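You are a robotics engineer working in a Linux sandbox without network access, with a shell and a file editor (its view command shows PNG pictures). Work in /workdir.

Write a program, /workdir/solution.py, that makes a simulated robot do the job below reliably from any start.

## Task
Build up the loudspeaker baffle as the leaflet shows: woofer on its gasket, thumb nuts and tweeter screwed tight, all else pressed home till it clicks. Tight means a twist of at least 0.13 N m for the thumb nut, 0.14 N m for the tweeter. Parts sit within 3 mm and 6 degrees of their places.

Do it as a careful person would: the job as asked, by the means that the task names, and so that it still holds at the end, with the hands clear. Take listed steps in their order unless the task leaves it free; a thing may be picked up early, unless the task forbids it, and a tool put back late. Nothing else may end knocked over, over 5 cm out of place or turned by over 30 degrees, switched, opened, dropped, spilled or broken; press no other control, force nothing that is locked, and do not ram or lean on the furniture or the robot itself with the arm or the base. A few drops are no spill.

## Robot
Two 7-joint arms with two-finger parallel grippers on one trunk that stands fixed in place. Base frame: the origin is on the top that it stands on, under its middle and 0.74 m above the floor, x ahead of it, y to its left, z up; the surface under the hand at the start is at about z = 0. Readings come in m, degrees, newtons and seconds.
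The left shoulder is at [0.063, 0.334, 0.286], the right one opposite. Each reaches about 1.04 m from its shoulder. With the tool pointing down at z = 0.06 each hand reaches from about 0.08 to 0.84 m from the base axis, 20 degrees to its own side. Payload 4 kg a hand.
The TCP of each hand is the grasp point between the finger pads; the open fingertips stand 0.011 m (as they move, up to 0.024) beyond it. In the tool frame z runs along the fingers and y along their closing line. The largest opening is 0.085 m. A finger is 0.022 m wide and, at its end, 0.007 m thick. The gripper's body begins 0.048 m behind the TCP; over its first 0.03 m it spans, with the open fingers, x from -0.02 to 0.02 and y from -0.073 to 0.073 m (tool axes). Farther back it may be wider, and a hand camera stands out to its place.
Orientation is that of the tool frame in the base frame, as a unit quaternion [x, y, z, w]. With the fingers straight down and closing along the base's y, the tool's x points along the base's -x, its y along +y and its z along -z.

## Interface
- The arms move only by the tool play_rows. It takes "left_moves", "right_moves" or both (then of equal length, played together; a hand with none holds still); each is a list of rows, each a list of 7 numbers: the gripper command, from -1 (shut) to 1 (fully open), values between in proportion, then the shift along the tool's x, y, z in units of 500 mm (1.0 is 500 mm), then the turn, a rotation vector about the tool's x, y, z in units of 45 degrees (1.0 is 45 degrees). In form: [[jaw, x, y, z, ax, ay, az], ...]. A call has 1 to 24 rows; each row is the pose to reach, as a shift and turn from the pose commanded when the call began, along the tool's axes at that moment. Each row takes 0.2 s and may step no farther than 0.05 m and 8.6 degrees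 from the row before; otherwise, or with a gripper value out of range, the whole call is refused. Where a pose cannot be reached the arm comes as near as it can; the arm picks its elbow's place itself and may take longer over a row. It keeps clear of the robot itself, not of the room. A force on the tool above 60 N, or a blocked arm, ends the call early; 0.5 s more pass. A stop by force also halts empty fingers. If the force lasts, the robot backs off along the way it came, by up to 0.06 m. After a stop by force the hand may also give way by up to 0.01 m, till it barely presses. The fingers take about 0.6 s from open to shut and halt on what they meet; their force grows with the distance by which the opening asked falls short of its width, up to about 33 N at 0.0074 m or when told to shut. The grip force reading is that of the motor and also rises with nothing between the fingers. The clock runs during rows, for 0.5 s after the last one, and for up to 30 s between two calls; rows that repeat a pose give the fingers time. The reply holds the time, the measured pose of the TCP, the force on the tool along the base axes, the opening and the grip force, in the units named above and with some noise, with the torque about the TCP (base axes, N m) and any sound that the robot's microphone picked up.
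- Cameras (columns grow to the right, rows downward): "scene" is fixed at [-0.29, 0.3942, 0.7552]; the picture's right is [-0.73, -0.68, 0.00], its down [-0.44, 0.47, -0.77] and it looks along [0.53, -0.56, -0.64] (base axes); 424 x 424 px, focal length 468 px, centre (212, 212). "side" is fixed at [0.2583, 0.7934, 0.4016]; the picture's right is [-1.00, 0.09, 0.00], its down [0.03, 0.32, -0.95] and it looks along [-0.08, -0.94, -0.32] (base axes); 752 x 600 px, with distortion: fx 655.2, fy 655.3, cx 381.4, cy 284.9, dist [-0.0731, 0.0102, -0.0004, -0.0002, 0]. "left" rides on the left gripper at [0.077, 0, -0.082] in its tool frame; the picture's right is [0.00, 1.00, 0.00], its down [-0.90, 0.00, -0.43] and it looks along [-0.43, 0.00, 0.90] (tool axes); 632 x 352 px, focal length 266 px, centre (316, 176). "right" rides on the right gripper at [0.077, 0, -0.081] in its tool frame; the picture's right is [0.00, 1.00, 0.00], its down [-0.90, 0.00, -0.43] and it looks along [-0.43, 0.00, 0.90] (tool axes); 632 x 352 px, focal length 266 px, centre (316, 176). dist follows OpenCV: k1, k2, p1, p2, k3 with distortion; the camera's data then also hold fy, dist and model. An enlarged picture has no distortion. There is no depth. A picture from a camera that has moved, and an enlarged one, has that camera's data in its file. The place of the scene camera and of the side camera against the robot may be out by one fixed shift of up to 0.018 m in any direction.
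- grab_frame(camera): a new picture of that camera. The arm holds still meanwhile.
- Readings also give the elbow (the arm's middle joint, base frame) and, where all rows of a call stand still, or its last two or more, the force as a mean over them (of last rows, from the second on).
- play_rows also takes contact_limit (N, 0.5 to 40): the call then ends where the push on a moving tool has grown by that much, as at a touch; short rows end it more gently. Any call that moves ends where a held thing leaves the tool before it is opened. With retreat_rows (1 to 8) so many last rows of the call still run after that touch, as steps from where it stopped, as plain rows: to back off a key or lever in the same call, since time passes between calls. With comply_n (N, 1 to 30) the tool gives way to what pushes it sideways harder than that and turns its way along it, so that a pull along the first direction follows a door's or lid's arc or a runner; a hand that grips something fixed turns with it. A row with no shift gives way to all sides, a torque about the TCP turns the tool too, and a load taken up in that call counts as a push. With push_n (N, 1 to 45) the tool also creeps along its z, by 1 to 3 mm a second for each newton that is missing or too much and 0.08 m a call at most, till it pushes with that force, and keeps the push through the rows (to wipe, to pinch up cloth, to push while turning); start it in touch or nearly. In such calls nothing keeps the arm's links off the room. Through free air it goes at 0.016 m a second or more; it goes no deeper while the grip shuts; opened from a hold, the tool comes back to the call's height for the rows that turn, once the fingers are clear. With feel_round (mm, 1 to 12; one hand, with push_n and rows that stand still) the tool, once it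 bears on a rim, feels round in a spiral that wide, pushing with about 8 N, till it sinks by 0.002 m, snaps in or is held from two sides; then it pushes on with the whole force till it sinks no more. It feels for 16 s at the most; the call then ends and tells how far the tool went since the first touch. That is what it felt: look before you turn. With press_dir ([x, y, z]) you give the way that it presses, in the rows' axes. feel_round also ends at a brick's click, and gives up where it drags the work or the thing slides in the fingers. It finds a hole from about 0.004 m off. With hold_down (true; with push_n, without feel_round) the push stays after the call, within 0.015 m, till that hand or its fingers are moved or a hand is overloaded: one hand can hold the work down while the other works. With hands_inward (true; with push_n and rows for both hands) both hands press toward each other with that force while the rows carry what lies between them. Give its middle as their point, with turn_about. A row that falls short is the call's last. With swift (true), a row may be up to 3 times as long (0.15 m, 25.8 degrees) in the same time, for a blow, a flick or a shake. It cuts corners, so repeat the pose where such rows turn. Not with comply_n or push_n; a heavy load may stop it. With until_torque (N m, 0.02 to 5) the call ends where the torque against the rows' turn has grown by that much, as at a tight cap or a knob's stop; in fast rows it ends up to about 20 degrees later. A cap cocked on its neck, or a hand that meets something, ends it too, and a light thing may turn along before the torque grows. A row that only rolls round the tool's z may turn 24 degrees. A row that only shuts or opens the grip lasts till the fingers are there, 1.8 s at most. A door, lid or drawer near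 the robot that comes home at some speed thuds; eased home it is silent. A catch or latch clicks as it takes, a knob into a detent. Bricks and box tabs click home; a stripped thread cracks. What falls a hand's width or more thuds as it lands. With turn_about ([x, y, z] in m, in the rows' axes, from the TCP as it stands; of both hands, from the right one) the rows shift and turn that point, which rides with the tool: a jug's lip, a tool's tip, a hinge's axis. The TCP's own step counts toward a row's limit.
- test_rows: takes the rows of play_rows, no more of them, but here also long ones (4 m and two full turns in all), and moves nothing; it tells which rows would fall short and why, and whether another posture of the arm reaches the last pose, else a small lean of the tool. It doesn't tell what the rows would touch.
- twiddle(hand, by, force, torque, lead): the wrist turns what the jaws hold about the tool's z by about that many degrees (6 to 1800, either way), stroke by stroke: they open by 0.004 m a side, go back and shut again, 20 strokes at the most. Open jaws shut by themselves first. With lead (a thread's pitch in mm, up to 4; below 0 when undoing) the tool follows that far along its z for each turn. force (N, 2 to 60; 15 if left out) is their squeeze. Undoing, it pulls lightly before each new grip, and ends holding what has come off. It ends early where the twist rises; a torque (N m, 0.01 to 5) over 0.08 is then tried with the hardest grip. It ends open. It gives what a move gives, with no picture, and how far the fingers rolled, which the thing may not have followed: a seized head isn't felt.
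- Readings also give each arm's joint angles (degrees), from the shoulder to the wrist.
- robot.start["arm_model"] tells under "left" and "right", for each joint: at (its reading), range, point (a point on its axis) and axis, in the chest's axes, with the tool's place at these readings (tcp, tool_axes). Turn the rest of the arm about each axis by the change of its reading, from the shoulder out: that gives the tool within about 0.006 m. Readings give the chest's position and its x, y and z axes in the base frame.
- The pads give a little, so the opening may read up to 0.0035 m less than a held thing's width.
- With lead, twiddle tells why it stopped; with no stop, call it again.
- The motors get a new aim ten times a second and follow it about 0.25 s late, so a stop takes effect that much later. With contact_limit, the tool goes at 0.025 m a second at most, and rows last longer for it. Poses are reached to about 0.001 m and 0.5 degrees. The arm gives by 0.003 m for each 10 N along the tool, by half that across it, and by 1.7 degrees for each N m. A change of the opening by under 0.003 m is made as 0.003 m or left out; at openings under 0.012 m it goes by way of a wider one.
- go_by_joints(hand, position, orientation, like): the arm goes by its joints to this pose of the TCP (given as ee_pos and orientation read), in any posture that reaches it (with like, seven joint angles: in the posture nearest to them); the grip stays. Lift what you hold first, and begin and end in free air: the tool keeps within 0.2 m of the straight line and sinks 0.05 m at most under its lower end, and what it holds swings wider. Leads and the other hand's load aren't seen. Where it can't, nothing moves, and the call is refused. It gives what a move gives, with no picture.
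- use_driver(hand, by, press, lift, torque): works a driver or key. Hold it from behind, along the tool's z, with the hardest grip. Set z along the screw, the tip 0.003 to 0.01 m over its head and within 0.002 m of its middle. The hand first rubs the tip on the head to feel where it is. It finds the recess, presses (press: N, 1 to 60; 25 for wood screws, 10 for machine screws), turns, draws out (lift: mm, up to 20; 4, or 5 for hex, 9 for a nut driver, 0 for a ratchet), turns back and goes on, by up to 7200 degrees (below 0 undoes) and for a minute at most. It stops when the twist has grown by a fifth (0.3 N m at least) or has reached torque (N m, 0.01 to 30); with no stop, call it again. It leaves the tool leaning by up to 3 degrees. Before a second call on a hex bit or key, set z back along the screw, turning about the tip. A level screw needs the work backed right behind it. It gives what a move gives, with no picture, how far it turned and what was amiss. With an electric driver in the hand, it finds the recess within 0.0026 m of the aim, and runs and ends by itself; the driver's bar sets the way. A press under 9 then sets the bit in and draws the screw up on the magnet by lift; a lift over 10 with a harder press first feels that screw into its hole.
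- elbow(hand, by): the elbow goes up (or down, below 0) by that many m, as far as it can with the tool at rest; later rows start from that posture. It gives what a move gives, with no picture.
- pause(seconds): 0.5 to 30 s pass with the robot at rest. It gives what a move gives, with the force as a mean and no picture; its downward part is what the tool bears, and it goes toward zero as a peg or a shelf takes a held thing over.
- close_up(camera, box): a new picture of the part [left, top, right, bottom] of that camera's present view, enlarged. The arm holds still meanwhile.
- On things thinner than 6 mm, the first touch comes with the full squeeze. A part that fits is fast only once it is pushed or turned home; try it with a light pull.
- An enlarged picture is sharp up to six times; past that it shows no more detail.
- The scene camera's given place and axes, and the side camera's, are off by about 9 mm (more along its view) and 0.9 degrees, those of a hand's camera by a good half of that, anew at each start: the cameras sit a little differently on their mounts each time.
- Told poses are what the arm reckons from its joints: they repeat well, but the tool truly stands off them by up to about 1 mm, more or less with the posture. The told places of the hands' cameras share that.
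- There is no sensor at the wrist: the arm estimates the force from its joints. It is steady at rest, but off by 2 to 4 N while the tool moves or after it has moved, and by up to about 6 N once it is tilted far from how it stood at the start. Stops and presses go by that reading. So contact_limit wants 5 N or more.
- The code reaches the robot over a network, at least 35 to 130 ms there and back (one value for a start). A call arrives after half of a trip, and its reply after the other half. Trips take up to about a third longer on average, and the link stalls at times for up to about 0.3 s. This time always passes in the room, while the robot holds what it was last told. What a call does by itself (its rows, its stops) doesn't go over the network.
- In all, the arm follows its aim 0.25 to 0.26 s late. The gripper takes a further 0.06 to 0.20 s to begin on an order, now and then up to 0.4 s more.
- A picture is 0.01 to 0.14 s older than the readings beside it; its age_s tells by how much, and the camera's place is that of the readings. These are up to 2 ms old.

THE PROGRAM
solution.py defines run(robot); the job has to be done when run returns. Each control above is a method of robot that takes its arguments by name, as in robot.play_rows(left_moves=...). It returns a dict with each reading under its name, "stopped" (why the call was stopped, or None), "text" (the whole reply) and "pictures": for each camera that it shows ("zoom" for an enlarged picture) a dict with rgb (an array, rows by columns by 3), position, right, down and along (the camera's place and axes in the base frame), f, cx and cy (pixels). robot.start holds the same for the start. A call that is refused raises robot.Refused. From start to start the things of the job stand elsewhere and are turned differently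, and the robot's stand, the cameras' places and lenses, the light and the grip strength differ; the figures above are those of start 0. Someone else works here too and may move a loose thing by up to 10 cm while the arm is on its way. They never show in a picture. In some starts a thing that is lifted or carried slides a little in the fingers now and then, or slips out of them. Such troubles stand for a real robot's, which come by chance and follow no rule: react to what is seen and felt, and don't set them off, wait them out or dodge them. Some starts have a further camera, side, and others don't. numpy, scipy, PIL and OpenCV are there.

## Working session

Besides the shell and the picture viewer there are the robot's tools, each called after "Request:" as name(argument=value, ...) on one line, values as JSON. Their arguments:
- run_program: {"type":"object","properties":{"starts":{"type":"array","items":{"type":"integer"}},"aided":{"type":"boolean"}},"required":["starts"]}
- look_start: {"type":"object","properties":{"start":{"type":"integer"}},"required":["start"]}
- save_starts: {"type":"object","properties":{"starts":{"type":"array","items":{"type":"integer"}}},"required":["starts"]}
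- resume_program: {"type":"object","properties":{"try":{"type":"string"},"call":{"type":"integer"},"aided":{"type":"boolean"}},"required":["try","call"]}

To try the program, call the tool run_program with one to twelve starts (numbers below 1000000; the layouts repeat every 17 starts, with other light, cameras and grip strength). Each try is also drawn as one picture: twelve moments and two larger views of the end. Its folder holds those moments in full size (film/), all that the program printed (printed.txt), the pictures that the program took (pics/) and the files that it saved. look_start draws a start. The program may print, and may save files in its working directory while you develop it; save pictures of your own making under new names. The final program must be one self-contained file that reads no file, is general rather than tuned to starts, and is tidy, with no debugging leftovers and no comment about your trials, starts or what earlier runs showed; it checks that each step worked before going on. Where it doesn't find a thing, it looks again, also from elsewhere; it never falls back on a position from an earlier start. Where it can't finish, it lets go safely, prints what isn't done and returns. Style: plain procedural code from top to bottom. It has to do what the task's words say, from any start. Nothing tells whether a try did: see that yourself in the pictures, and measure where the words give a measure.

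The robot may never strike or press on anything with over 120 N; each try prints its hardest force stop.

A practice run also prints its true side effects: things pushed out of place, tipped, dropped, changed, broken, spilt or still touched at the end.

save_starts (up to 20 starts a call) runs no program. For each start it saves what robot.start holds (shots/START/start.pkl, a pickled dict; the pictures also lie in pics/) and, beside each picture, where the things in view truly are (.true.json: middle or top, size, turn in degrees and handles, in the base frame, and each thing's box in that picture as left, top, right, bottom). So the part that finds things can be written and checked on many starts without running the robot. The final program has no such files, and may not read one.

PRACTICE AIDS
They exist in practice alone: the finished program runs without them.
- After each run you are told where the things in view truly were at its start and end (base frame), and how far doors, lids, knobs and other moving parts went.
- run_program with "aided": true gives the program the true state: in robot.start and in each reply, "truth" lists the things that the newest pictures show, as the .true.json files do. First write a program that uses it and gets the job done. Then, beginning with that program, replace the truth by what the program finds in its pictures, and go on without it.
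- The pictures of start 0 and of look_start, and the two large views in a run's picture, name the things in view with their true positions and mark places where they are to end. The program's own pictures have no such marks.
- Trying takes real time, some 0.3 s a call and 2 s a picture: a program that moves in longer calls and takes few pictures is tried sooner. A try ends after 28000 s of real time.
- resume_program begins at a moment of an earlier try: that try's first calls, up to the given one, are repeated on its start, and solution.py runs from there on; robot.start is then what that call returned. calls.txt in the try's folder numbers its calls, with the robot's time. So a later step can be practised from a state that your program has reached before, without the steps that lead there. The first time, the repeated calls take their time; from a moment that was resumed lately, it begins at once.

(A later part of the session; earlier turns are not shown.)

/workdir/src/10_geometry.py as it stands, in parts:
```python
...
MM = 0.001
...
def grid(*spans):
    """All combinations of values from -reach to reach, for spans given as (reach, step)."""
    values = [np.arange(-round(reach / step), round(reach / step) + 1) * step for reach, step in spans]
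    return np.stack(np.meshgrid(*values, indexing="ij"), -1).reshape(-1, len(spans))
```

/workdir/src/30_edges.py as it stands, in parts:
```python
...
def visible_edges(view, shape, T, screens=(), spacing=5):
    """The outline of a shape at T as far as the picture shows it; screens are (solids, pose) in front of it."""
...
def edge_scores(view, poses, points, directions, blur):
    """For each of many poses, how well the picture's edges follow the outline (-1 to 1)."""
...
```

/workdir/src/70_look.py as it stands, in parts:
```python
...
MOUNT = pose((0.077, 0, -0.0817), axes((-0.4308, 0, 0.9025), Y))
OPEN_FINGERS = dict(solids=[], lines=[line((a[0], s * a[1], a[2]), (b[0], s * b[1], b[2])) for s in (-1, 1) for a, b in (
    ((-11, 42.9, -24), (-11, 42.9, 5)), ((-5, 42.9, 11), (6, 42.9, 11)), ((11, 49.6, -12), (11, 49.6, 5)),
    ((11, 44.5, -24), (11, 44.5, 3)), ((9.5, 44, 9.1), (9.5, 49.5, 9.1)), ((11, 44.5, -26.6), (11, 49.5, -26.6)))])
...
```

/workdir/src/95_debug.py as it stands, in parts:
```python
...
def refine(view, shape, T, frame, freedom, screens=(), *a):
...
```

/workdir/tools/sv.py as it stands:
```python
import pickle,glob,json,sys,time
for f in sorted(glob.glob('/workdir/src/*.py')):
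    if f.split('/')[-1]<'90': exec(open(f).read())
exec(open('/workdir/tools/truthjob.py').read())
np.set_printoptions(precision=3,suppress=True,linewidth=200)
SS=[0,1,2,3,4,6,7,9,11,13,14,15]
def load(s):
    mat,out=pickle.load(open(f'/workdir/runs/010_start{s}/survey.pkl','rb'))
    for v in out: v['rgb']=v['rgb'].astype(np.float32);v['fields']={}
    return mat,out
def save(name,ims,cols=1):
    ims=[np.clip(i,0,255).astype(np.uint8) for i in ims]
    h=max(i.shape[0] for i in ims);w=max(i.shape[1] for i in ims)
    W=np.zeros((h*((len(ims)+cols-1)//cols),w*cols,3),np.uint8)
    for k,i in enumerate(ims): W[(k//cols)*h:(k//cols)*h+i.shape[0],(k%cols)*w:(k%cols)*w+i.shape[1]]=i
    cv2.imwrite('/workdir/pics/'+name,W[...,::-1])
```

```bash
cd /workdir; for s in 0 5 9 12; do echo "#### $s"; awk '/=== STEP 5/,/=== STEP 6/' runs/023_start$s/log.txt | grep -E "twiddle|TROUBLE|FLIP|PLAN|LOWER|TOP|PUSH" | cut -c1-330 | head -14; done
```

```text
#### 0
FLIP nut
PLAN nut r detour 47.0 -45 45 [77.0, 19.0, 14.0]
PLAN nut l detour 7.9 -45 45 [396.0, 157.0, 8.0]
PLAN nut l final 0.8 0 0 [482.0, 159.0, 0.0]
LOWER 0.4
367 twiddle l  {'by': 1800, 'force': 15, 'torque': 0.2, 'lead': 0.8} t=643.8 p=[343.5, -66.6, 59.6] F=[-1.9, 0.9, 0.7] w=23.9 j=[21, 58, -60, 96, 57, 62, 173] fingers rolled: 671.0 | strokes: 6
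368 twiddle l  {'by': 1800, 'force': 15, 'torque': 0.2, 'lead': 0.8} t=713.8 p=[343.8, -65.9, 59.5] F=[-0.2, -0.1, 0.2] w=24.8 j=[21, 57, -59, 96, 56, 60, 164] fingers rolled: 890.0 | strokes: 6
369 twiddle l  {'by': 1800, 'force': 15, 'torque': 0.2, 'lead': 0.8} t=783.4 p=[344.2, -65.6, 60.2] F=[-1.0, -0.5, 0.0] w=23.9 j=[22, 57, -58, 95, 55, 60, 166] fingers rolled: 900.0 | strokes: 6
370 twiddle l  {'by': 1800, 'force': 15, 'torque': 0.2, 'lead': 0.8} t=785.2 p=[344.2, -65.4, 61.7] F=[0.4, -0.5, 1.3] w=0.0 j=[22, 57, -58, 96, 55, 60, 166] fingers rolled: 0.0 | strokes: 0 | stopped: the grip shut on nothing
TROUBLE the fingers did not get the part
385 twiddle l  {'by': 1800, 'force': 15, 'torque': 0.2, 'lead': 0.8} t=803.3 p=[341.2, -67.2, 61.7] F=[-0.3, -1.4, 0.3] w=0.0 j=[59, 41, 8, 97, -7, 43, 88] fingers rolled: 0.0 | strokes: 0 | stopped: the grip shut on nothing
TROUBLE the fingers did not get the part
399 twiddle l  {'by': 1800, 'force': 15, 'torque': 0.2, 'lead': 0.8} t=818.8 p=[341.5, -68.7, 61.7] F=[0.5, -1.0, -0.6] w=0.0 j=[59, 41, 7, 97, -6, 43, 87] fingers rolled: 0.0 | strokes: 0 | stopped: the grip shut on nothing
TROUBLE the fingers did not get the part
#### 5
FLIP nut
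PLAN nut l detour 46.9 45 -45 [232.0, -412.0, 14.0]
TROUBLE no way leads there
PLAN nut l detour 47.1 60 -30 [232.0, -416.0, 14.0]
PLAN nut l detour 8.0 45 -45 [222.0, -165.0, 8.0]
PLAN nut l final 0.8 0 0 [303.0, 22.0, 0.0]
LOWER 2.0
382 twiddle l  {'by': 1800, 'force': 15, 'torque': 0.2, 'lead': 0.8} t=570.0 p=[332.9, -256.0, 61.4] F=[2.1, 1.1, -0.8] w=0.0 j=[56, 61, -24, 56, 22, 67, 61] fingers rolled: 0.0 | strokes: 0 | stopped: the jaws are shut, and hold nothing
TROUBLE the fingers did not get the part
396 twiddle l  {'by': 1800, 'force': 15, 'torque': 0.2, 'lead': 0.8} t=584.4 p=[332.1, -255.3, 61.2] F=[2.0, -1.3, 1.0] w=0.0 j=[56, 61, -24, 56, 22, 66, 61] fingers rolled: 0.0 | strokes: 0 | stopped: the jaws are shut, and hold nothing
TROUBLE the fingers did not get the part
410 twiddle l  {'by': 1800, 'force': 15, 'torque': 0.2, 'lead': 0.8} t=598.3 p=[332.4, -255.2, 61.6] F=[0.5, 0.9, 2.0] w=0.0 j=[56, 61, -23, 55, 22, 67, 61] fingers rolled: 0.0 | strokes: 0 | stopped: the jaws are shut, and hold nothing
TROUBLE the fingers did not get the part
424 twiddle l  {'by': 1800, 'force': 15, 'torque': 0.2, 'lead': 0.8} t=612.4 p=[332.5, -256.1, 61.5] F=[1.6, 0.7, 1.3] w=0.0 j=[56, 61, -24, 55, 22, 67, 62] fingers rolled: 0.0 | strokes: 0 | stopped: the grip shut on nothing
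#### 9
FLIP nut
PLAN nut r final 0.8 2 0 [496.0, -87.0, 1.0]
LOWER 0.3
403 twiddle r  {'by': 1800, 'force': 15, 'torque': 0.2, 'lead': 0.8} t=741.1 p=[328.8, -62.3, 61.9] F=[0.6, -0.6, 0.2] w=0.0 j=[32, 33, -17, 118, 17, 31, -31] fingers rolled: 0.0 | strokes: 0 | stopped: the jaws are shut, and hold nothing
TROUBLE the fingers did not get the part
417 twiddle r  {'by': 1800, 'force': 15, 'torque': 0.2, 'lead': 0.8} t=754.3 p=[328.5, -61.8, 61.8] F=[0.8, -1.8, 0.3] w=0.0 j=[33, 33, -16, 118, 17, 31, -32] fingers rolled: 0.0 | strokes: 0 | stopped: the grip shut on nothing
TROUBLE the fingers did not get the part
431 twiddle r  {'by': 1800, 'force': 15, 'torque': 0.2, 'lead': 0.8} t=768.7 p=[328.4, -61.9, 61.8] F=[0.6, -1.2, 1.4] w=0.0 j=[33, 33, -16, 118, 17, 32, -31] fingers rolled: 0.0 | strokes: 0 | stopped: the jaws are shut, and hold nothing
TROUBLE the fingers did not get the part
445 twiddle r  {'by': 1800, 'force': 15, 'torque': 0.2, 'lead': 0.8} t=782.8 p=[328.3, -60.5, 61.7] F=[0.6, -1.2, -0.2] w=0.0 j=[34, 33, -16, 117, 17, 32, -31] fingers rolled: 0.0 | strokes: 0 | stopped: the jaws are shut, and hold nothing
TROUBLE the fingers did not get the part
460 twiddle r  {'by': 1800, 'force': 15, 'torque': 0.2, 'lead': 0.8} t=798.2 p=[327.8, -59.7, 61.7] F=[-0.1, -1.6, 1.2] w=0.0 j=[34, 33, -16, 117, 16, 32, -32] fingers rolled: 0.0 | strokes: 0 | stopped: the jaws are shut, and hold nothing
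TROUBLE the fingers did not get the part
474 twiddle r  {'by': 1800, 'force': 15, 'torque': 0.2, 'lead': 0.8} t=812.4 p=[327.1, -59.5, 61.9] F=[0.3, -0.7, 1.5] w=0.0 j=[34, 33, -15, 118, 16, 31, -31] fingers rolled: 0.0 | strokes: 0 | stopped: the jaws are shut, and hold nothing
#### 12
FLIP nut
PLAN nut l detour 7.7 -45 45 [487.0, 227.0, 8.0]
PLAN nut l final 0.8 0 0 [483.0, 141.0, 0.0]
LOWER -0.5
571 twiddle l  {'by': 1800, 'force': 15, 'torque': 0.2, 'lead': 0.8} t=971.4 p=[324.4, -60.2, 61.7] F=[0.9, 1.5, -1.9] w=0.0 j=[31, 47, -39, 99, 38, 48, 62] fingers rolled: 0.0 | strokes: 0 | stopped: the grip shut on nothing
TROUBLE the fingers did not get the part
586 twiddle l  {'by': 1800, 'force': 15, 'torque': 0.2, 'lead': 0.8} t=985.8 p=[324.1, -59.9, 64.8] F=[-0.6, -0.4, -2.5] w=0.0 j=[43, 41, -19, 100, 18, 43, 78] fingers rolled: 0.0 | strokes: 0 | stopped: the grip shut on nothing
TROUBLE the fingers did not get the part
600 twiddle l  {'by': 1800, 'force': 15, 'torque': 0.2, 'lead': 0.8} t=999.2 p=[321.4, -54.3, 61.4] F=[-0.2, -0.2, -1.2] w=0.0 j=[43, 41, -20, 101, 19, 42, 78] fingers rolled: 0.0 | strokes: 0 | stopped: the grip shut on nothing
TROUBLE the fingers did not get the part
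614 twiddle l  {'by': 1800, 'force': 15, 'torque': 0.2, 'lead': 0.8} t=1012.5 p=[322.5, -56.5, 61.5] F=[0.0, -0.1, -1.3] w=0.0 j=[43, 41, -20, 100, 20, 42, 78] fingers rolled: 0.0 | strokes: 0 | stopped: the grip shut on nothing
TROUBLE the fingers did not get the part
628 twiddle l  {'by': 1800, 'force': 15, 'torque': 0.2, 'lead': 0.8} t=1025.5 p=[322.0, -56.3, 61.7] F=[1.1, 1.4, -1.4] w=0.0 j=[42, 41, -21, 100, 20, 42, 78] fingers rolled: 0.0 | strokes: 0 | stopped: the grip shut on nothing
TROUBLE the fingers did not get the part
```

```bash
cd /workdir; for s in 4 6 13; do echo "#### $s"; awk '/=== STEP 5/,/=== STEP 6/' runs/023_start$s/log.txt | grep -E "twiddle|TROUBLE|FLIP|PLAN|LOWER|TOP|PUSH" | cut -c1-330 | head -10; done; grep -h "twiddle" runs/01[4-9]*/log.txt runs/02[01]*/log.txt | sed -E 's/.*w=([0-9.]+).*stopped: ([^|]*).*/\2/' | cut -c1-100 | sort | uniq -c | sort -rn | head
```

```text
#### 4
FLIP nut
TROUBLE no way to take the nut
TROUBLE no way to take the nut
TROUBLE no way to take the nut
TROUBLE no way to take the nut
TROUBLE no way to take the nut
PLAN nut r detour 43.9 -16 -15 [353.0, -42.0, 9.0]
PLAN nut l detour 7.8 -30 60 [288.0, -140.0, 8.0]
PLAN nut r final 0.8 0 0 [382.0, -64.0, 0.0]
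LOWER 4.5
#### 6
FLIP nut
PLAN nut l detour 46.9 -45 45 [231.0, -239.0, 14.0]
TROUBLE the fingers did not get the part
PLAN nut l final 0.8 0 0 [240.0, -243.0, 0.0]
LOWER 4.6
363 twiddle l  {'by': 1800, 'force': 15, 'torque': 0.2, 'lead': 0.8} t=665.4 p=[325.1, -58.0, 58.9] F=[1.1, 0.2, 1.7] w=24.8 j=[21, 57, -60, 100, 57, 60, 162] fingers rolled: 850.0 | strokes: 6
364 twiddle l  {'by': 1800, 'force': 15, 'torque': 0.2, 'lead': 0.8} t=735.8 p=[326.0, -57.2, 56.0] F=[-0.2, -0.5, 1.3] w=24.8 j=[21, 57, -60, 99, 56, 59, 164] fingers rolled: 900.0 | strokes: 6
365 twiddle l  {'by': 1800, 'force': 15, 'torque': 0.2, 'lead': 0.8} t=785.4 p=[325.3, -57.2, 55.0] F=[0.4, -0.2, 2.1] w=24.8 j=[38, 43, -25, 101, 25, 41, 39] fingers rolled: 438.0 | strokes: 5 | stopped: the twist at the wrist rose to the torque asked for
TOP -0.5
#### 13
FLIP nut
PLAN nut l detour 47.0 -30 60 [103.0, -48.0, 14.0]
PLAN nut l detour 42.4 0 0 [182.0, -238.0, 8.0]
TROUBLE the part is not where it was
PLAN nut l detour 7.9 47 -45 [185.0, -254.0, 9.0]
PLAN nut r final 0.8 0 0 [181.0, 75.0, 0.0]
LOWER 4.3
402 twiddle r  {'by': 1800, 'force': 15, 'torque': 0.2, 'lead': 0.8} t=693.4 p=[323.2, -60.1, 58.6] F=[-1.2, -1.1, -1.4] w=25.6 j=[79, 40, 49, 120, -48, 42, -172] fingers rolled: 940.0 | strokes: 6
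403 twiddle r  {'by': 1800, 'force': 15, 'torque': 0.2, 'lead': 0.8} t=763.2 p=[323.8, -60.1, 56.8] F=[-1.7, -2.2, -1.8] w=26.0 j=[79, 40, 50, 120, -50, 42, -171] fingers rolled: 900.0 | strokes: 6
404 twiddle r  {'by': 1800, 'force': 15, 'torque': 0.2, 'lead': 0.8} t=801.7 p=[323.6, -59.7, 55.9] F=[-2.0, -1.0, -0.3] w=24.8 j=[69, 35, 34, 120, -36, 34, -120] fingers rolled: 335.0 | strokes: 4 | stopped: the twist at the wrist rose to the torque asked for
    251 the jaws are shut, and hold nothing
     88 the twist at the wrist rose to the torque asked for
     15 the grip shut on nothing
      1 275 twiddle r  {'by': 1800, 'force': 15, 'torque': 0.2, 'lead': 0.8} t=1060.0 p=[323.9, -58.2, 57.0]
      1 274 twiddle r  {'by': 1800, 'force': 15, 'torque': 0.2, 'lead': 0.8} t=990.5 p=[323.3, -58.5, 59.3] 
      1 274 twiddle l  {'by': 1800, 'force': 15, 'torque': 0.2, 'lead': 0.8} t=1041.6 p=[332.6, -59.4, 55.4]
      1 273 twiddle l  {'by': 1800, 'force': 15, 'torque': 0.2, 'lead': 0.8} t=972.4 p=[332.1, -59.3, 58.0] 
      1 270 twiddle l  {'by': 1800, 'force': 15, 'torque': 0.2, 'lead': 0.8} t=1110.9 p=[322.3, -53.6, 56.8]
      1 269 twiddle l  {'by': 1800, 'force': 15, 'torque': 0.2, 'lead': 0.8} t=1040.7 p=[322.9, -53.0, 58.3]
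      1 251 twiddle l  {'by': 1800, 'force': 15, 'torque': 0.2, 'lead': 0.8} t=995.1 p=[321.6, -55.9, 55.6] 
```

```bash
cd /workdir; python tools/lg.py 023_start14 10 | cut -c1-2500; echo; python tools/lg.py 023_start16 0,1 | cut -c1-3000
```

```text
STEP 10 bass capacitor: PLAN bass capacitor l final 4.3 -45 45 [93.0, -257.0, 7.0]; 919l  thud; DROP bass capacitor 26 35 [332.0, -208.0, 312.0]; TROUBLE dropped; EXAMINE 933 bass capacitor 0.64 [351, -200, 21] t62 s31 true [-1, -7, 22] t41 125s; TROUBLE no way to take the bass capacitor; EXAMINE 943 bass capacitor 0.63 [349, -210, 18] t60 s41 true [1, 3, 25] t41 154s; TROUBLE no way to take the bass capacitor; EXAMINE 953 bass capacitor 0.79 [357, -208, 17] t170 s10 true [-7, 1, 26] t41 158s; TROUBLE no way to take the bass capacitor; EXAMINE 963 bass capacitor 0.59 [346, -204, 12] t118 s28 true [4, -3, 31] t41 159s; TROUBLE no way to take the bass capacitor; EXAMINE 973 bass capacitor 0.59 [347, -211, 15] t60 s33 true [3, 4, 28] t41 140s; TROUBLE no way to take the bass capacitor; EXAMINE 983 bass capacitor 0.66 [360, -208, 47] t36 s36 true [-10, 1, -4] t41 74s; PLAN bass capacitor l final 1.5 27 -10 [367.0, -208.0, 38.0]; WATCH True -60 30 254; LOWER -0.8; PUSH 9: -6.1 (0.3 -0.3); PUSH 14: -6.1 (0.3 -0.3); PUSH 20: -6.1 (0.3 -0.3); PUSH 27: -6.2 (0.3 -0.3); SEAT None; TROUBLE the part is not on its place; EXAMINE 1038 bass capacitor 0.99 [352, -207, 36] t90 s0 true [-7, 0, 1] t90 64s; 1041r go_by_joints ; PLAN bass capacitor l final 4.9 -50 40 [361.0, -207.0, 36.0]; WATCH True -60 39 196; LOWER 0.1; PUSH 9: 0.1 (0.0 -0.3); PUSH 14: -0.0 (0.0 -0.5); PUSH 20: -0.2 (0.2 -0.8); PUSH 27: -0.4 (0.2 -0.9); SEAT [0.3, 0.1, -1.2]; TOP 1.9; PUSH 18: 1.3 (0.2 -0.8); PUSH 24: 1.3 (0.2 -0.8); PUSH 30: 1.2 (0.3 -1.0); PUSH 40: 1.1 (0.9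 -2.0); TROUBLE the part does not click home; SEAT [-0.0, -0.0, -2.9]; TOP 1.8; PUSH 18: 1.6 (0.0 -0.2); PUSH 24: 1.5 (0.0 -0.3); PUSH 30: 1.4 (0.0 -0.5); PUSH 40: 1.3 (0.4 -1.8);


STEP 0 gasket: PLAN gasket r final 1.7 0 0 [296.0, 215.0, 8.0]; DROP gasket 5 12 [341.0, 61.0, 101.0]; TROUBLE dropped; EXAMINE 81 gasket 0.91 [345, 124, 19] t9 s9 true [1, 0, 0] t9 15s; PLAN gasket l final 1.7 9 0 [345.0, 124.0, 18.0]; LOWER 0.6; SEAT [-0.1, 0.3, -0.2]; 
STEP 1 woofer: PLAN woofer r final -0.2 0 0 [456.0, 215.0, 0.0]; DROP woofer 8 12 [372.0, 41.0, 130.0]; TROUBLE dropped; EXAMINE 130 woofer 0.75 [373, 42, 61] t0 s0 true [1, 0, 0] t0 213s; PLAN woofer r final -0.3 0 0 [373.0, 42.0, 35.0]; LOWER -0.8; SEAT [0.0, -0.0, -0.3];
```

```bash
cd /workdir; python tools/lg.py 023_start8 9 | cut -c1-2000; echo; python tools/lg.py 023_start12 14 | cut -c1-2000; grep -l "jaws are shut" runs/01[4-9]*/log.txt runs/02[01]*/log.txt
```

```text
STEP 9 resistor: PLAN resistor r detour 10.7 15 15 [511.0, -276.0, 5.0]; DROP resistor 7 12 [491.0, -25.0, 73.0]; TROUBLE dropped; 1179r go_by_joints ; EXAMINE 1189 resistor 0.88 [497, -36, 12] t180 s0 true [-1, 0, 0] t180 43s; PLAN resistor r detour 14.4 -30 60 [497.0, -36.0, 16.0]; 1210r go_by_joints ; PLAN resistor l final 7.0 55 -35 [424.0, 115.0, 5.0]; WATCH True -60 38 195; LOWER 7.0; PUSH 9: 6.7 (0.0 -0.2); PUSH 14: 4.0 (-0.1 -0.2); 1238l P20 snap; PUSH 20: 0.1 (0.5 -0.5); 1241l cl12 left hand out of reach, approached as far as the arm can: row 2 (row 2: the arm would meet the other arm; short by 0.006 m and 0.0 degrees); 1242l cl12 left hand out of reach, approached as far as the arm can: row 2 (row 2: the arm would meet the other arm; short by 0.006 m and 0.0 degrees); 1243l cl12 left hand out of reach, approached as far as the arm can: row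 2 (row 2: the arm would meet the other arm; short by 0.005 m and 0.0 degrees); 1244l cl12 left hand out of reach, approached as far as the arm can: row 2 (row 2: the arm would meet the other arm; short by 0.005 m and 0.0 degrees); TROUBLE the hand fell short; 1245 test_rows l 24   left hand would fall short: row 1, 2, 3, 4, 5, 6, 7, 8 (row 1: the arm would meet the other arm; short by 0.021 m and 0.0 degrees; another posture of the arm reaches the last pose); TROUBLE no way leads there; 1246 test_rows l 24   left hand would fall short: row 1, 2, 3, 4, 5, 6, 7, 8 (row 1: the arm would meet the other arm; short by 0.021 m and 0.0 degrees; another posture of the arm reaches the last pose); TROUBLE no way leads there; 1247 test_rows l 24   left hand would fall short: row 1, 2, 3, 4, 5, 6, 7, 8 (row 1: the arm would meet the other arm; short by 0.021 m and 0.0 degrees; another posture of the arm reaches the last pose); TROUBLE no way leads there; 1248 test_rows l 24   left hand would fall short: row 1, 2, 3, 4, 5, 6, 7, 8 (row 1: the arm would meet the other arm; short by 0.021 m and 0.0 degrees; another posture of the arm re


STEP 14 tube: PLAN tube r detour 6.5 3 3 [633.0, -410.0, 19.0]; DROP tube 2 28 [607.0, -468.0, 154.0]; TROUBLE dropped; EXAMINE 1313 tube 0.37 [547, -506, 21] t79 s14 true [52, -15, -5] t91 143s; EXAMINE 1317 tube 0.66 [599, -521, 17] t91 s6 true [0, 0, -1] t91 122s; PLAN tube r detour 15.2 -30 -27 [622.0, -488.0, 18.0]; 1326r  the right wrist leant on something, up to 24 N; TROUBLE no way leads there; 1328r  the right wrist leant on something, up to 60 N | hardest press of base, trunk or arm so far: 60 N; 1330r  the right wrist leant on something, up to 70 N | hardest press of base, trunk or arm so far: 69 N | stops so far: 1 | the arm was blocked (hand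 on something outside) one; 1331r cl6 the right wrist leant on something, up to 5 N | hardest press of base, trunk or arm so far: 69 N | stops so far: 1 ; 1332r cl5 hardest press of base, trunk or arm so far: 69 N | stops so far: 1 | CONTACT; 1333r  hardest press of base, trunk or arm so far: 69 N | stops so far: 1 ; 1334r  hardest press of base, trunk or arm so far: 69 N | stops so far: 1 ; TROUBLE no way leads there; TROUBLE no way leads there; TROUBLE no way leads there; TROUBLE no way leads there; TROUBLE no way leads there; TROUBLE no way leads there; TROUBLE no way leads there; FAILED no way leads there; TILTS [('humb nut', 180), ('ort tube', 92), ('all coil', 180)];
runs/017_start17/log.txt
runs/017_start20/log.txt
runs/017_start24/log.txt
runs/017_start25/log.txt
runs/017_start28/log.txt
```

```bash
cd /workdir; python tools/lg.py 023_start16 2 | cut -c1-1800; echo; awk '/=== STEP 2/,/=== STEP 3/' runs/023_start16/log.txt | grep -n "fit baffle" | head -8 | cut -c1-200;  awk '/=== STEP 1 /,/=== STEP 2/' runs/023_start16/log.txt | grep -n "fit baffle" | head -8 | cut -c1-200
```

```text
STEP 2 nut: PLAN nut l final 0.8 0 0 [223.0, 26.0, 0.0]; DROP nut 7 10 [325.0, 88.0, 93.0]; TROUBLE dropped; EXAMINE 176 nut 0.36 [326, 93, 38] t94 s9 true [1, -7, 0] t30 66s; EXAMINE 180 nut 0.43 [357, 109, 8] t90 s0 true [-30, -23, 30] t30 143s; EXAMINE 184 nut 0.44 [447, 114, 8] t88 s2 true [-120, -28, 30] t30 69s; EXAMINE 198 nut 0.48 [328, 87, 39] t100 s20 true [-1, -1, -1] t30 87s; EXAMINE 202 nut 0.43 [291, 117, 29] t117 s33 true [36, -31, 9] t30 63s; EXAMINE 206 nut 0.42 [456, 104, 8] t88 s30 true [-129, -18, 30] t30 72s; EXAMINE 210 nut 0.42 [405, -14, 35] t112 s32 true [108, -16, -28] t0 111s; EXAMINE 220 nut 0.34 [327, 92, 28] t111 s22 true [0, -6, 10] t30 76s; EXAMINE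 224 nut 0.48 [403, -33, 28] t102 s20 true [110, 3, -21] t0 105s; EXAMINE 228 nut 0.41 [289, 104, 28] t87 s10 true [38, -18, 10] t30 66s; EXAMINE 232 nut 0.35 [455, 98, 28] t86 s31 true [-128, -12, 10] t30 111s; EXAMINE 242 nut 0.43 [448, -194, 9] t86 s31 true [65, 47, -2] t0 81s; EXAMINE 246 nut 0.38 [374, -324, 8] t90 s0 true [139, 177, -1] t0 98s; EXAMINE 250 nut 0.15 [331, -359, 8] t90 s0 true [182, 212, -1] t0 28s; EXAMINE 261 nut 0.43 [275, -324, 26] t88 s30 true [-39, 242, -19] t0 85s; EXAMINE 268 nut 0.40 [297, -191, 28] t59 s36 true [-61, 109, -21] t0 135s; EXAMINE 272 nut 0.17 [327, -325, 8] t90 s0 true [186, 178, -1] t0 30s; EXAMINE 282 nut 0.46 [286, 113, 8] t90 s0 true [41, -27, 30] t30 45s; 289l go_by_joints ; EXAMINE 293 nut 0.45 [408, -19, 28] t69 s29 true [105, -11, -21] t0 140s; EXAMINE 297 nut 0.41 [432, -10, 45] t161 s19 true [81, -20, -38] t0 107s; EXAMINE 303 nut 0.37 [366, 110, 8] t89 s10 true [-39, -24, 30] t30 79s; EXAMINE 313 nut 0.67 [401, -364, 25] t88 s2 true [112, 217, -18] t0 59s; PLAN nut r detour 13.9 -43 45 [394.0, -364.0, 25.0]; TROUBLE the part is not where it

823:   fit baffle 0.82 moved [0.2, -0.1, -0.0] [0.0, 0.0, 0.0] at [372.3, -40.4, 0.5]
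824:   fit baffle 0.82 moved [0.0, -0.0, 0.0] [0.0, 0.0, 0.0] at [372.4, -40.4, 0.5]
861:   fit baffle 0.92 moved [-0.3, 0.2, -0.0] [0.0, 0.0, -0.0] at [372.1, -40.2, 0.5]
862:   fit baffle 0.92 moved [0.0, 0.0, -0.0] [0.0, 0.0, -0.0] at [372.0, -40.2, 0.4]
869:   fit baffle 0.88 moved [0.1, 0.1, -0.0] [0.0, 0.0, 0.0] at [372.2, -40.1, 0.4]
870:   fit baffle 0.88 moved [-0.0, -0.0, -0.0] [0.0, 0.0, 0.0] at [372.2, -40.1, 0.4]
906:   fit baffle 0.95 moved [-0.2, -0.1, 0.0] [0.0, 0.0, 0.0] at [372.1, -40.2, 0.4]
907:   fit baffle 0.95 moved [-0.0, -0.0, -0.0] [0.0, 0.0, 0.0] at [372.1, -40.2, 0.4]
60:   fit baffle 0.99 moved [0.6, -0.7, 0.3] [0.0, 0.0, 0.1] at [372.3, -40.2, 0.1]
61:   fit baffle 1.00 moved [0.1, -0.1, 0.1] [0.0, 0.0, 0.1] at [372.5, -40.3, 0.2]
69:   fit baffle 0.96 moved [-0.2, -0.0, 0.1] [0.0, 0.0, -0.1] at [372.1, -40.3, 0.4]
71:   fit baffle 0.91 moved [-0.0, 0.0, 0.4] [0.0, 0.0, -0.0] at [372.1, -40.3, 0.4]
72:   fit baffle 0.91 moved [-0.0, -0.0, 0.1] [0.0, 0.0, -0.0] at [372.1, -40.3, 0.5]
```

```bash
cd /workdir; python tools/lg.py 023_start2 7 | cut -c1-1500; echo;  python tools/lg.py 023_start6 7 | cut -c1-1200; echo; python tools/lg.py 023_start9 7 | cut -c1-1200
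```

```text
STEP 7 board: PLAN board r final 2.0 0 0 [327.0, -515.0, 0.0]; DROP board 5 10 [366.0, -423.0, 97.0]; TROUBLE dropped; MOVED ['nut']; EXAMINE 748 board 0.87 [363, -490, 13] t0 s0 true [-2, 0, 0] t0 13s; EXAMINE 752 nut 0.48 [466, -442, 36] t90 s0 true [-46, 184, 0] t0 77s; EXAMINE 756 nut 0.31 [337, -161, 43] t90 s0 true [-13, -3, -7] t0 85s; EXAMINE 760 nut 0.33 [456, -136, 8] t90 s0 true [-37, -27, 28] t0 93s; EXAMINE 764 nut 0.13 [339, -149, 26] t90 s0 true [-15, -15, 10] t0 34s; EXAMINE 768 nut 0.51 [407, -280, 45] t56 s35 true [13, 22, -9] t0 89s; EXAMINE 776 nut 0.41 [294, -429, 38] t85 s31 true [126, 171, -2] t0 74s; EXAMINE 780 nut 0.32 [460, -431, 9] t82 s21 true [-40, 173, 27] t0 77s; EXAMINE 784 nut 0.44 [294, -437, 28] t59 s33 true [126, 179, 8] t0 75s; EXAMINE 793 nut 0.59 [373, -366, 26] t90 s0 true [47, 108, 10] t0 39s; PLAN board r detour 35.4 0 0 [363.0, -490.0, 0.0]; 814r go_by_joints ; PLAN board l detour 32.9 0 0 [465.0, 21.0, 0.0]; TROUBLE the part is not where it was; EXAMINE 829 board 0.93 [521, -73, 13] t0 s0 true [-2, 0, 0] t0 57s; PLAN board l detour 35.1 30 30 [521.0, -73.0, 0.0]; PLAN board l detour 32.9 0 0 [185.0, -159.0, 0.0]; PLAN board l detour 32.9 0 0 [185.0, -159.0, 0.0]; PLAN board l detour 34.7 -30 -30 [185.0, -159.0, 0.0]; TROUBLE the part cannot be taken the right way; PLAN board l detour 34.7 30 30 [185.0, -159.0, 0.0]; PLAN board l detour 35.0 30 30 [185.0, -159.0, 0.0]; PLAN board l detour 32.9 0 0 [185.0, -159.0, 0.0]; PLAN board l 


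STEP 7 board: PLAN board l final 1.0 0 0 [275.0, -306.0, 0.0]; DROP board 3 10 [312.0, -273.0, 102.0]; TROUBLE dropped; EXAMINE 457 board 0.95 [311, -291, 13] t0 s0 true [0, 0, 0] t0 25s; PLAN board l final 6.7 15 15 [311.0, -291.0, 0.0]; TROUBLE the fingers met something; PLAN board l final 5.8 0 0 [312.0, -291.0, 0.0]; TROUBLE the fingers met something; PLAN board r final 8.6 -15 -15 [311.0, -291.0, 0.0]; TROUBLE the fingers met something; PLAN board l final 6.1 15 15 [312.0, -291.0, 0.0]; TROUBLE the fingers met something; PLAN board l final 5.9 0 0 [312.0, -291.0, 0.0]; TROUBLE the fingers met something; PLAN board r final 7.7 -15 -15 [311.0, -292.0, 0.0]; TROUBLE the fingers met something; PLAN board l final 5.4 15 15 [312.0, -291.0, 0.0]; TROUBLE the fingers met something; PLAN board l final 5.3 0 0 [312.0, -292.0, 0.0]; TROUBLE the fingers met something; FAILED the fingers met something;


STEP 7 board: PLAN board r final 1.0 0 0 [429.0, -317.0, 0.0]; DROP board 5 10 [379.0, -222.0, 98.0]; TROUBLE dropped; EXAMINE 585 board 0.85 [387, -236, 31] t0 s0 true [2, 0, 7] t5 13s; PLAN board l final 0.9 0 0 [387.0, -236.0, 18.0]; TROUBLE the part is not where it was; EXAMINE 603 board 0.89 [387, -236, 31] t0 s0 true [2, 0, 7] t5 32s; PLAN board l final 1.3 0 0 [387.0, -236.0, 18.0]; TROUBLE the part is not where it was; EXAMINE 621 board 0.87 [387, -236, 31] t0 s0 true [2, 0, 7] t5 27s; PLAN board l final 2.3 30 30 [387.0, -236.0, 18.0]; TROUBLE the part is not where it was; EXAMINE 639 board 0.85 [388, -236, 41] t0 s0 true [1, 0, -3] t5 30s; PLAN board r final 4.1 -30 -30 [388.0, -236.0, 28.0]; TROUBLE the part is not where it was; EXAMINE 651 board 0.84 [388, -236, 31] t0 s0 true [1, 0, 7] t5 14s; PLAN board l final 4.1 -30 -30 [388.0, -236.0, 18.0]; TROUBLE the part is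 not where it was; EXAMINE 669 board 0.87 [387, -236, 31] t0 s0 true [2, 0, 7] t5 20s; PLAN board l final 0.9 0 0 [387.0, -236.0, 18.0]; TROUBLE the part is not where it was; EXAMINE 687 board 0.87 [388, -236, 31] t0 s0 true [1, 0, 7] t5 18s; PLAN board l final 1.3 0 0 [388.0, -236.0, 18.0]; TROUBLE the part
```

```bash
cd /workdir; for k in nut tweeter; do for f in runs/01[4-9]*/log.txt runs/02[0-3]*/log.txt; do awk -v k=$k '/=== STEP/{on=($4==k); fl=0} /FLIP/{fl=1} on&&!fl&&/^LOWER/{print $2}' $f; done | sort -n | tr '\n' ' ' | cut -c1-260; echo; done; head -c 1500 runs/017_start18/calls.txt; ls runs/017_start18/pics | head -12; nproc; awk 'length>120{print FILENAME": "FNR": "length}' src/[1-9]0_*.py src/75_find.py
```

```text
3.9 3.9 4.0 4.0 4.1 4.2 4.2 4.2 4.2 4.2 4.2 4.3 4.3 4.3 4.3 4.3 4.3 4.3 4.4 4.4 4.4 4.4 4.4 4.5 4.5 4.5 4.5 4.5 4.5 4.5 4.5 4.5 4.5 4.5 4.6 4.6 4.6 4.6 4.6 4.6 4.6 4.6 4.6 4.7 4.7 4.7 4.7 4.7 4.7 4.7 4.7 4.8 4.8 4.8 4.8 4.8 4.9 4.9 5.0 5.1 5.1 5.1 5.4 5.9 6.0 

3.4 3.6 3.6 3.7 3.7 3.7 3.8 3.8 3.8 3.8 3.8 3.9 3.9 3.9 3.9 4.0 4.1 4.2 4.2 4.2 4.4 4.5 4.6 4.9 10.5 11.0 11.7 

1 8.2 s go_by_joints
2 8.3 s grab_frame
3 8.5 s close_up
4 17.0 s go_by_joints
5 17.1 s grab_frame
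6 17.3 s close_up
7 18.0 s test_rows
8 18.2 s test_rows
9 21.2 s play_rows
10 21.4 s grab_frame
11 22.0 s test_rows
12 22.1 s test_rows
13 24.0 s play_rows
14 24.1 s close_up
15 24.3 s test_rows
16 24.5 s test_rows
17 25.7 s play_rows
18 25.9 s close_up
19 27.3 s close_up
20 29.1 s close_up
21 31.0 s close_up
22 31.5 s close_up
23 32.0 s close_up
24 34.1 s close_up
25 38.6 s close_up
26 38.9 s close_up
27 39.3 s close_up
28 39.7 s test_rows
29 39.9 s test_rows
30 42.3 s play_rows
31 42.5 s close_up
32 43.9 s close_up
33 44.5 s close_up
34 46.6 s close_up
35 49.6 s close_up
36 50.0 s close_up
37 50.3 s close_up
38 50.6 s close_up
39 50.9 s test_rows
40 53.1 s play_rows
41 53.3 s test_rows
42 53.4 s test_rows
43 56.9 s play_rows
44 57.0 s close_up
45 57.7 s close_up
46 58.1 s close_up
47 58.3 s test_rows
48 58.6 s test_rows
49 61.0 s play_rows
50 61.2 s close_up
51 62.0 s close_up
52 62.7 s test_rows
53 62.8 s test_rows
54 66.3 s play_rows
55 66.4 s close_up
56 67.9 s play_rows
57 69.2 s play_rows
58 71.2 s play_rows
59 72.3 s play_rows
60 73.8 s play_rows
61 73.9 s test_rows
62 77.0 s play_rows
63 78.2 s play_rows
64 78.3 s close_up
65 80.1 s play_rows
66 81.4 s play_rows
67 85.8 s play_rows
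68 87.0 s play_rows
69 88.5 s play_rows
70 89.9 s play_rows
71 90.1 s grab_frame
72 90.3 s close_up
73 90.8 s test_rows
74 95.7 s play_rows
75 97.3 s play_rows
76 97.4 s test_rows
77 97.6 s t000_left.json
000_left.png
000_right.json
000_right.png
000_scene.json
000_scene.png
000_side.json
000_side.png
003_right.json
003_right.png
004_zoom.json
004_zoom.png
2
src/20_parts.py: 125: 195
src/40_room.py: 117: 122
src/40_room.py: 147: 121
src/60_plan.py: 94: 123
src/70_look.py: 5: 121
src/70_look.py: 100: 124
src/70_look.py: 191: 123
src/80_work.py: 153: 125
src/75_find.py: 139: 123
src/75_find.py: 210: 123
src/75_find.py: 259: 137
src/75_find.py: 260: 128
src/75_find.py: 267: 128
src/75_find.py: 289: 121
src/75_find.py: 290: 124
```

```bash
cd /workdir; cat tools/views.py; grep twiddle runs/017_start18/calls.txt | head -3
```

```text
exec(open('/workdir/tools/sv.py').read())
def views(run):
    d=(glob.glob(f'/workdir/runs/{run}') or glob.glob(f'/workdir/runs/{run}*'))[0]
    V=pickle.load(open(d+'/state.pkl','rb'))[1]
    P=sorted((p for p in glob.glob(d+'/pics/*.png') if not p.split('/')[-1].startswith('000')),key=lambda p:int(p.split('/')[-1].split('_')[0]))
    P=P[len(P)-len(V):]
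    out={}
    for v,p in zip(V,P):
        v['file']=p;out[v['call']]=v
    return out
def get(v):
    v=dict(v,rgb=cv2.imread(v['file'])[...,::-1].astype(np.float32),fields={})
    return v
def thing(v,name): return [t for t in v['things'] if t['name']==name][0]
def overlay(v,kind,T,screens=(),im=None,col=(0,255,0)):
    im=v['rgb'].astype(np.uint8).copy() if im is None else im
    p,_=visible_edges(v,kind,T,screens)
    for u in project(v,apply(T,p)): cv2.circle(im,tuple(np.rint(u*8).astype(int).tolist()),6,col,-1,cv2.LINE_AA,3)
    return im
123 225.8 s twiddle
124 295.6 s twiddle
125 332.6 s twiddle
```

```bash
cd /workdir; cat > /tmp/cal.py <<'E'
import glob,json,sys
core=''.join(open(f).read() for f in sorted(glob.glob('/workdir/src/*.py')) if f.split('/')[-1]<'95')
exec(core)
for d in sorted(glob.glob('/workdir/runs/017_*')+glob.glob('/workdir/runs/022_*')+glob.glob('/workdir/runs/023_*')):
    out=[]
    for p in sorted(glob.glob(d+'/pics/*_zoom.png'),key=lambda p:int(p.split('/')[-1].split('_')[0]))[:2]:
        j=json.load(open(p[:-4]+'.json'))
        view=dict(pose=MOUNT,f=j['f'],centre=np.array([j['cx'],j['cy']])-0.5,rgb=cv2.imread(p)[...,::-1].astype(np.float32),fields={},screens=[])
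        shifts = np.tile(np.eye(4), (21 * 21 * 31, 1, 1))
        shifts[:, :3, 3] = grid((12, 1.2), (12, 1.2), (18, 1.2)) * MM @ MOUNT[:3, :3].T
        scores = edge_scores(view, shifts, *visible_edges(view, OPEN_FINGERS, np.eye(4)), 1.6)
        fits = [refine(view, OPEN_FINGERS, shifts[k], MOUNT, [4 * MM] * 3 + [0.01] * 3) for k in np.argsort(-scores)[:12]]
        out.append('%.2f'%max(f[1] for f in fits))
    print(d.split('_')[-1][5:],*out,end='; ')
E
time python /tmp/cal.py
```

```text
17 0.99 0.99; 18 0.94 0.96; 19 0.90 0.88; 20 0.95 0.98; 21 0.94 0.97; 22 0.91 0.99; 23 0.94 0.96; 24 0.96 0.99; 25 0.93 0.99; 26 0.99 1.00; 27 0.96 0.97; 28 0.95 0.98; 0 0.95 0.95; 1 0.95 0.96; 10 0.96 0.96; 11 0.97 0.94; 2 0.93 1.00; 3 0.93 0.97; 4 0.94 0.97; 5 0.89 0.96; 6 0.96 0.94; 7 0.93 0.94; 8 0.93 0.94; 9 0.91 0.94; 0 0.94 0.95; 10 0.94 0.96; 12 0.95 1.00; 13 0.95 0.97; 14 0.99 1.00; 16 0.94 0.98; 2 0.93 0.99; 4 0.94 0.97; 5 0.90 0.96; 6 0.96 0.94; 8 0.93 0.95; 9 0.91 0.92; 
real	0m29.400s
user	0m26.532s
sys	0m2.613s
```

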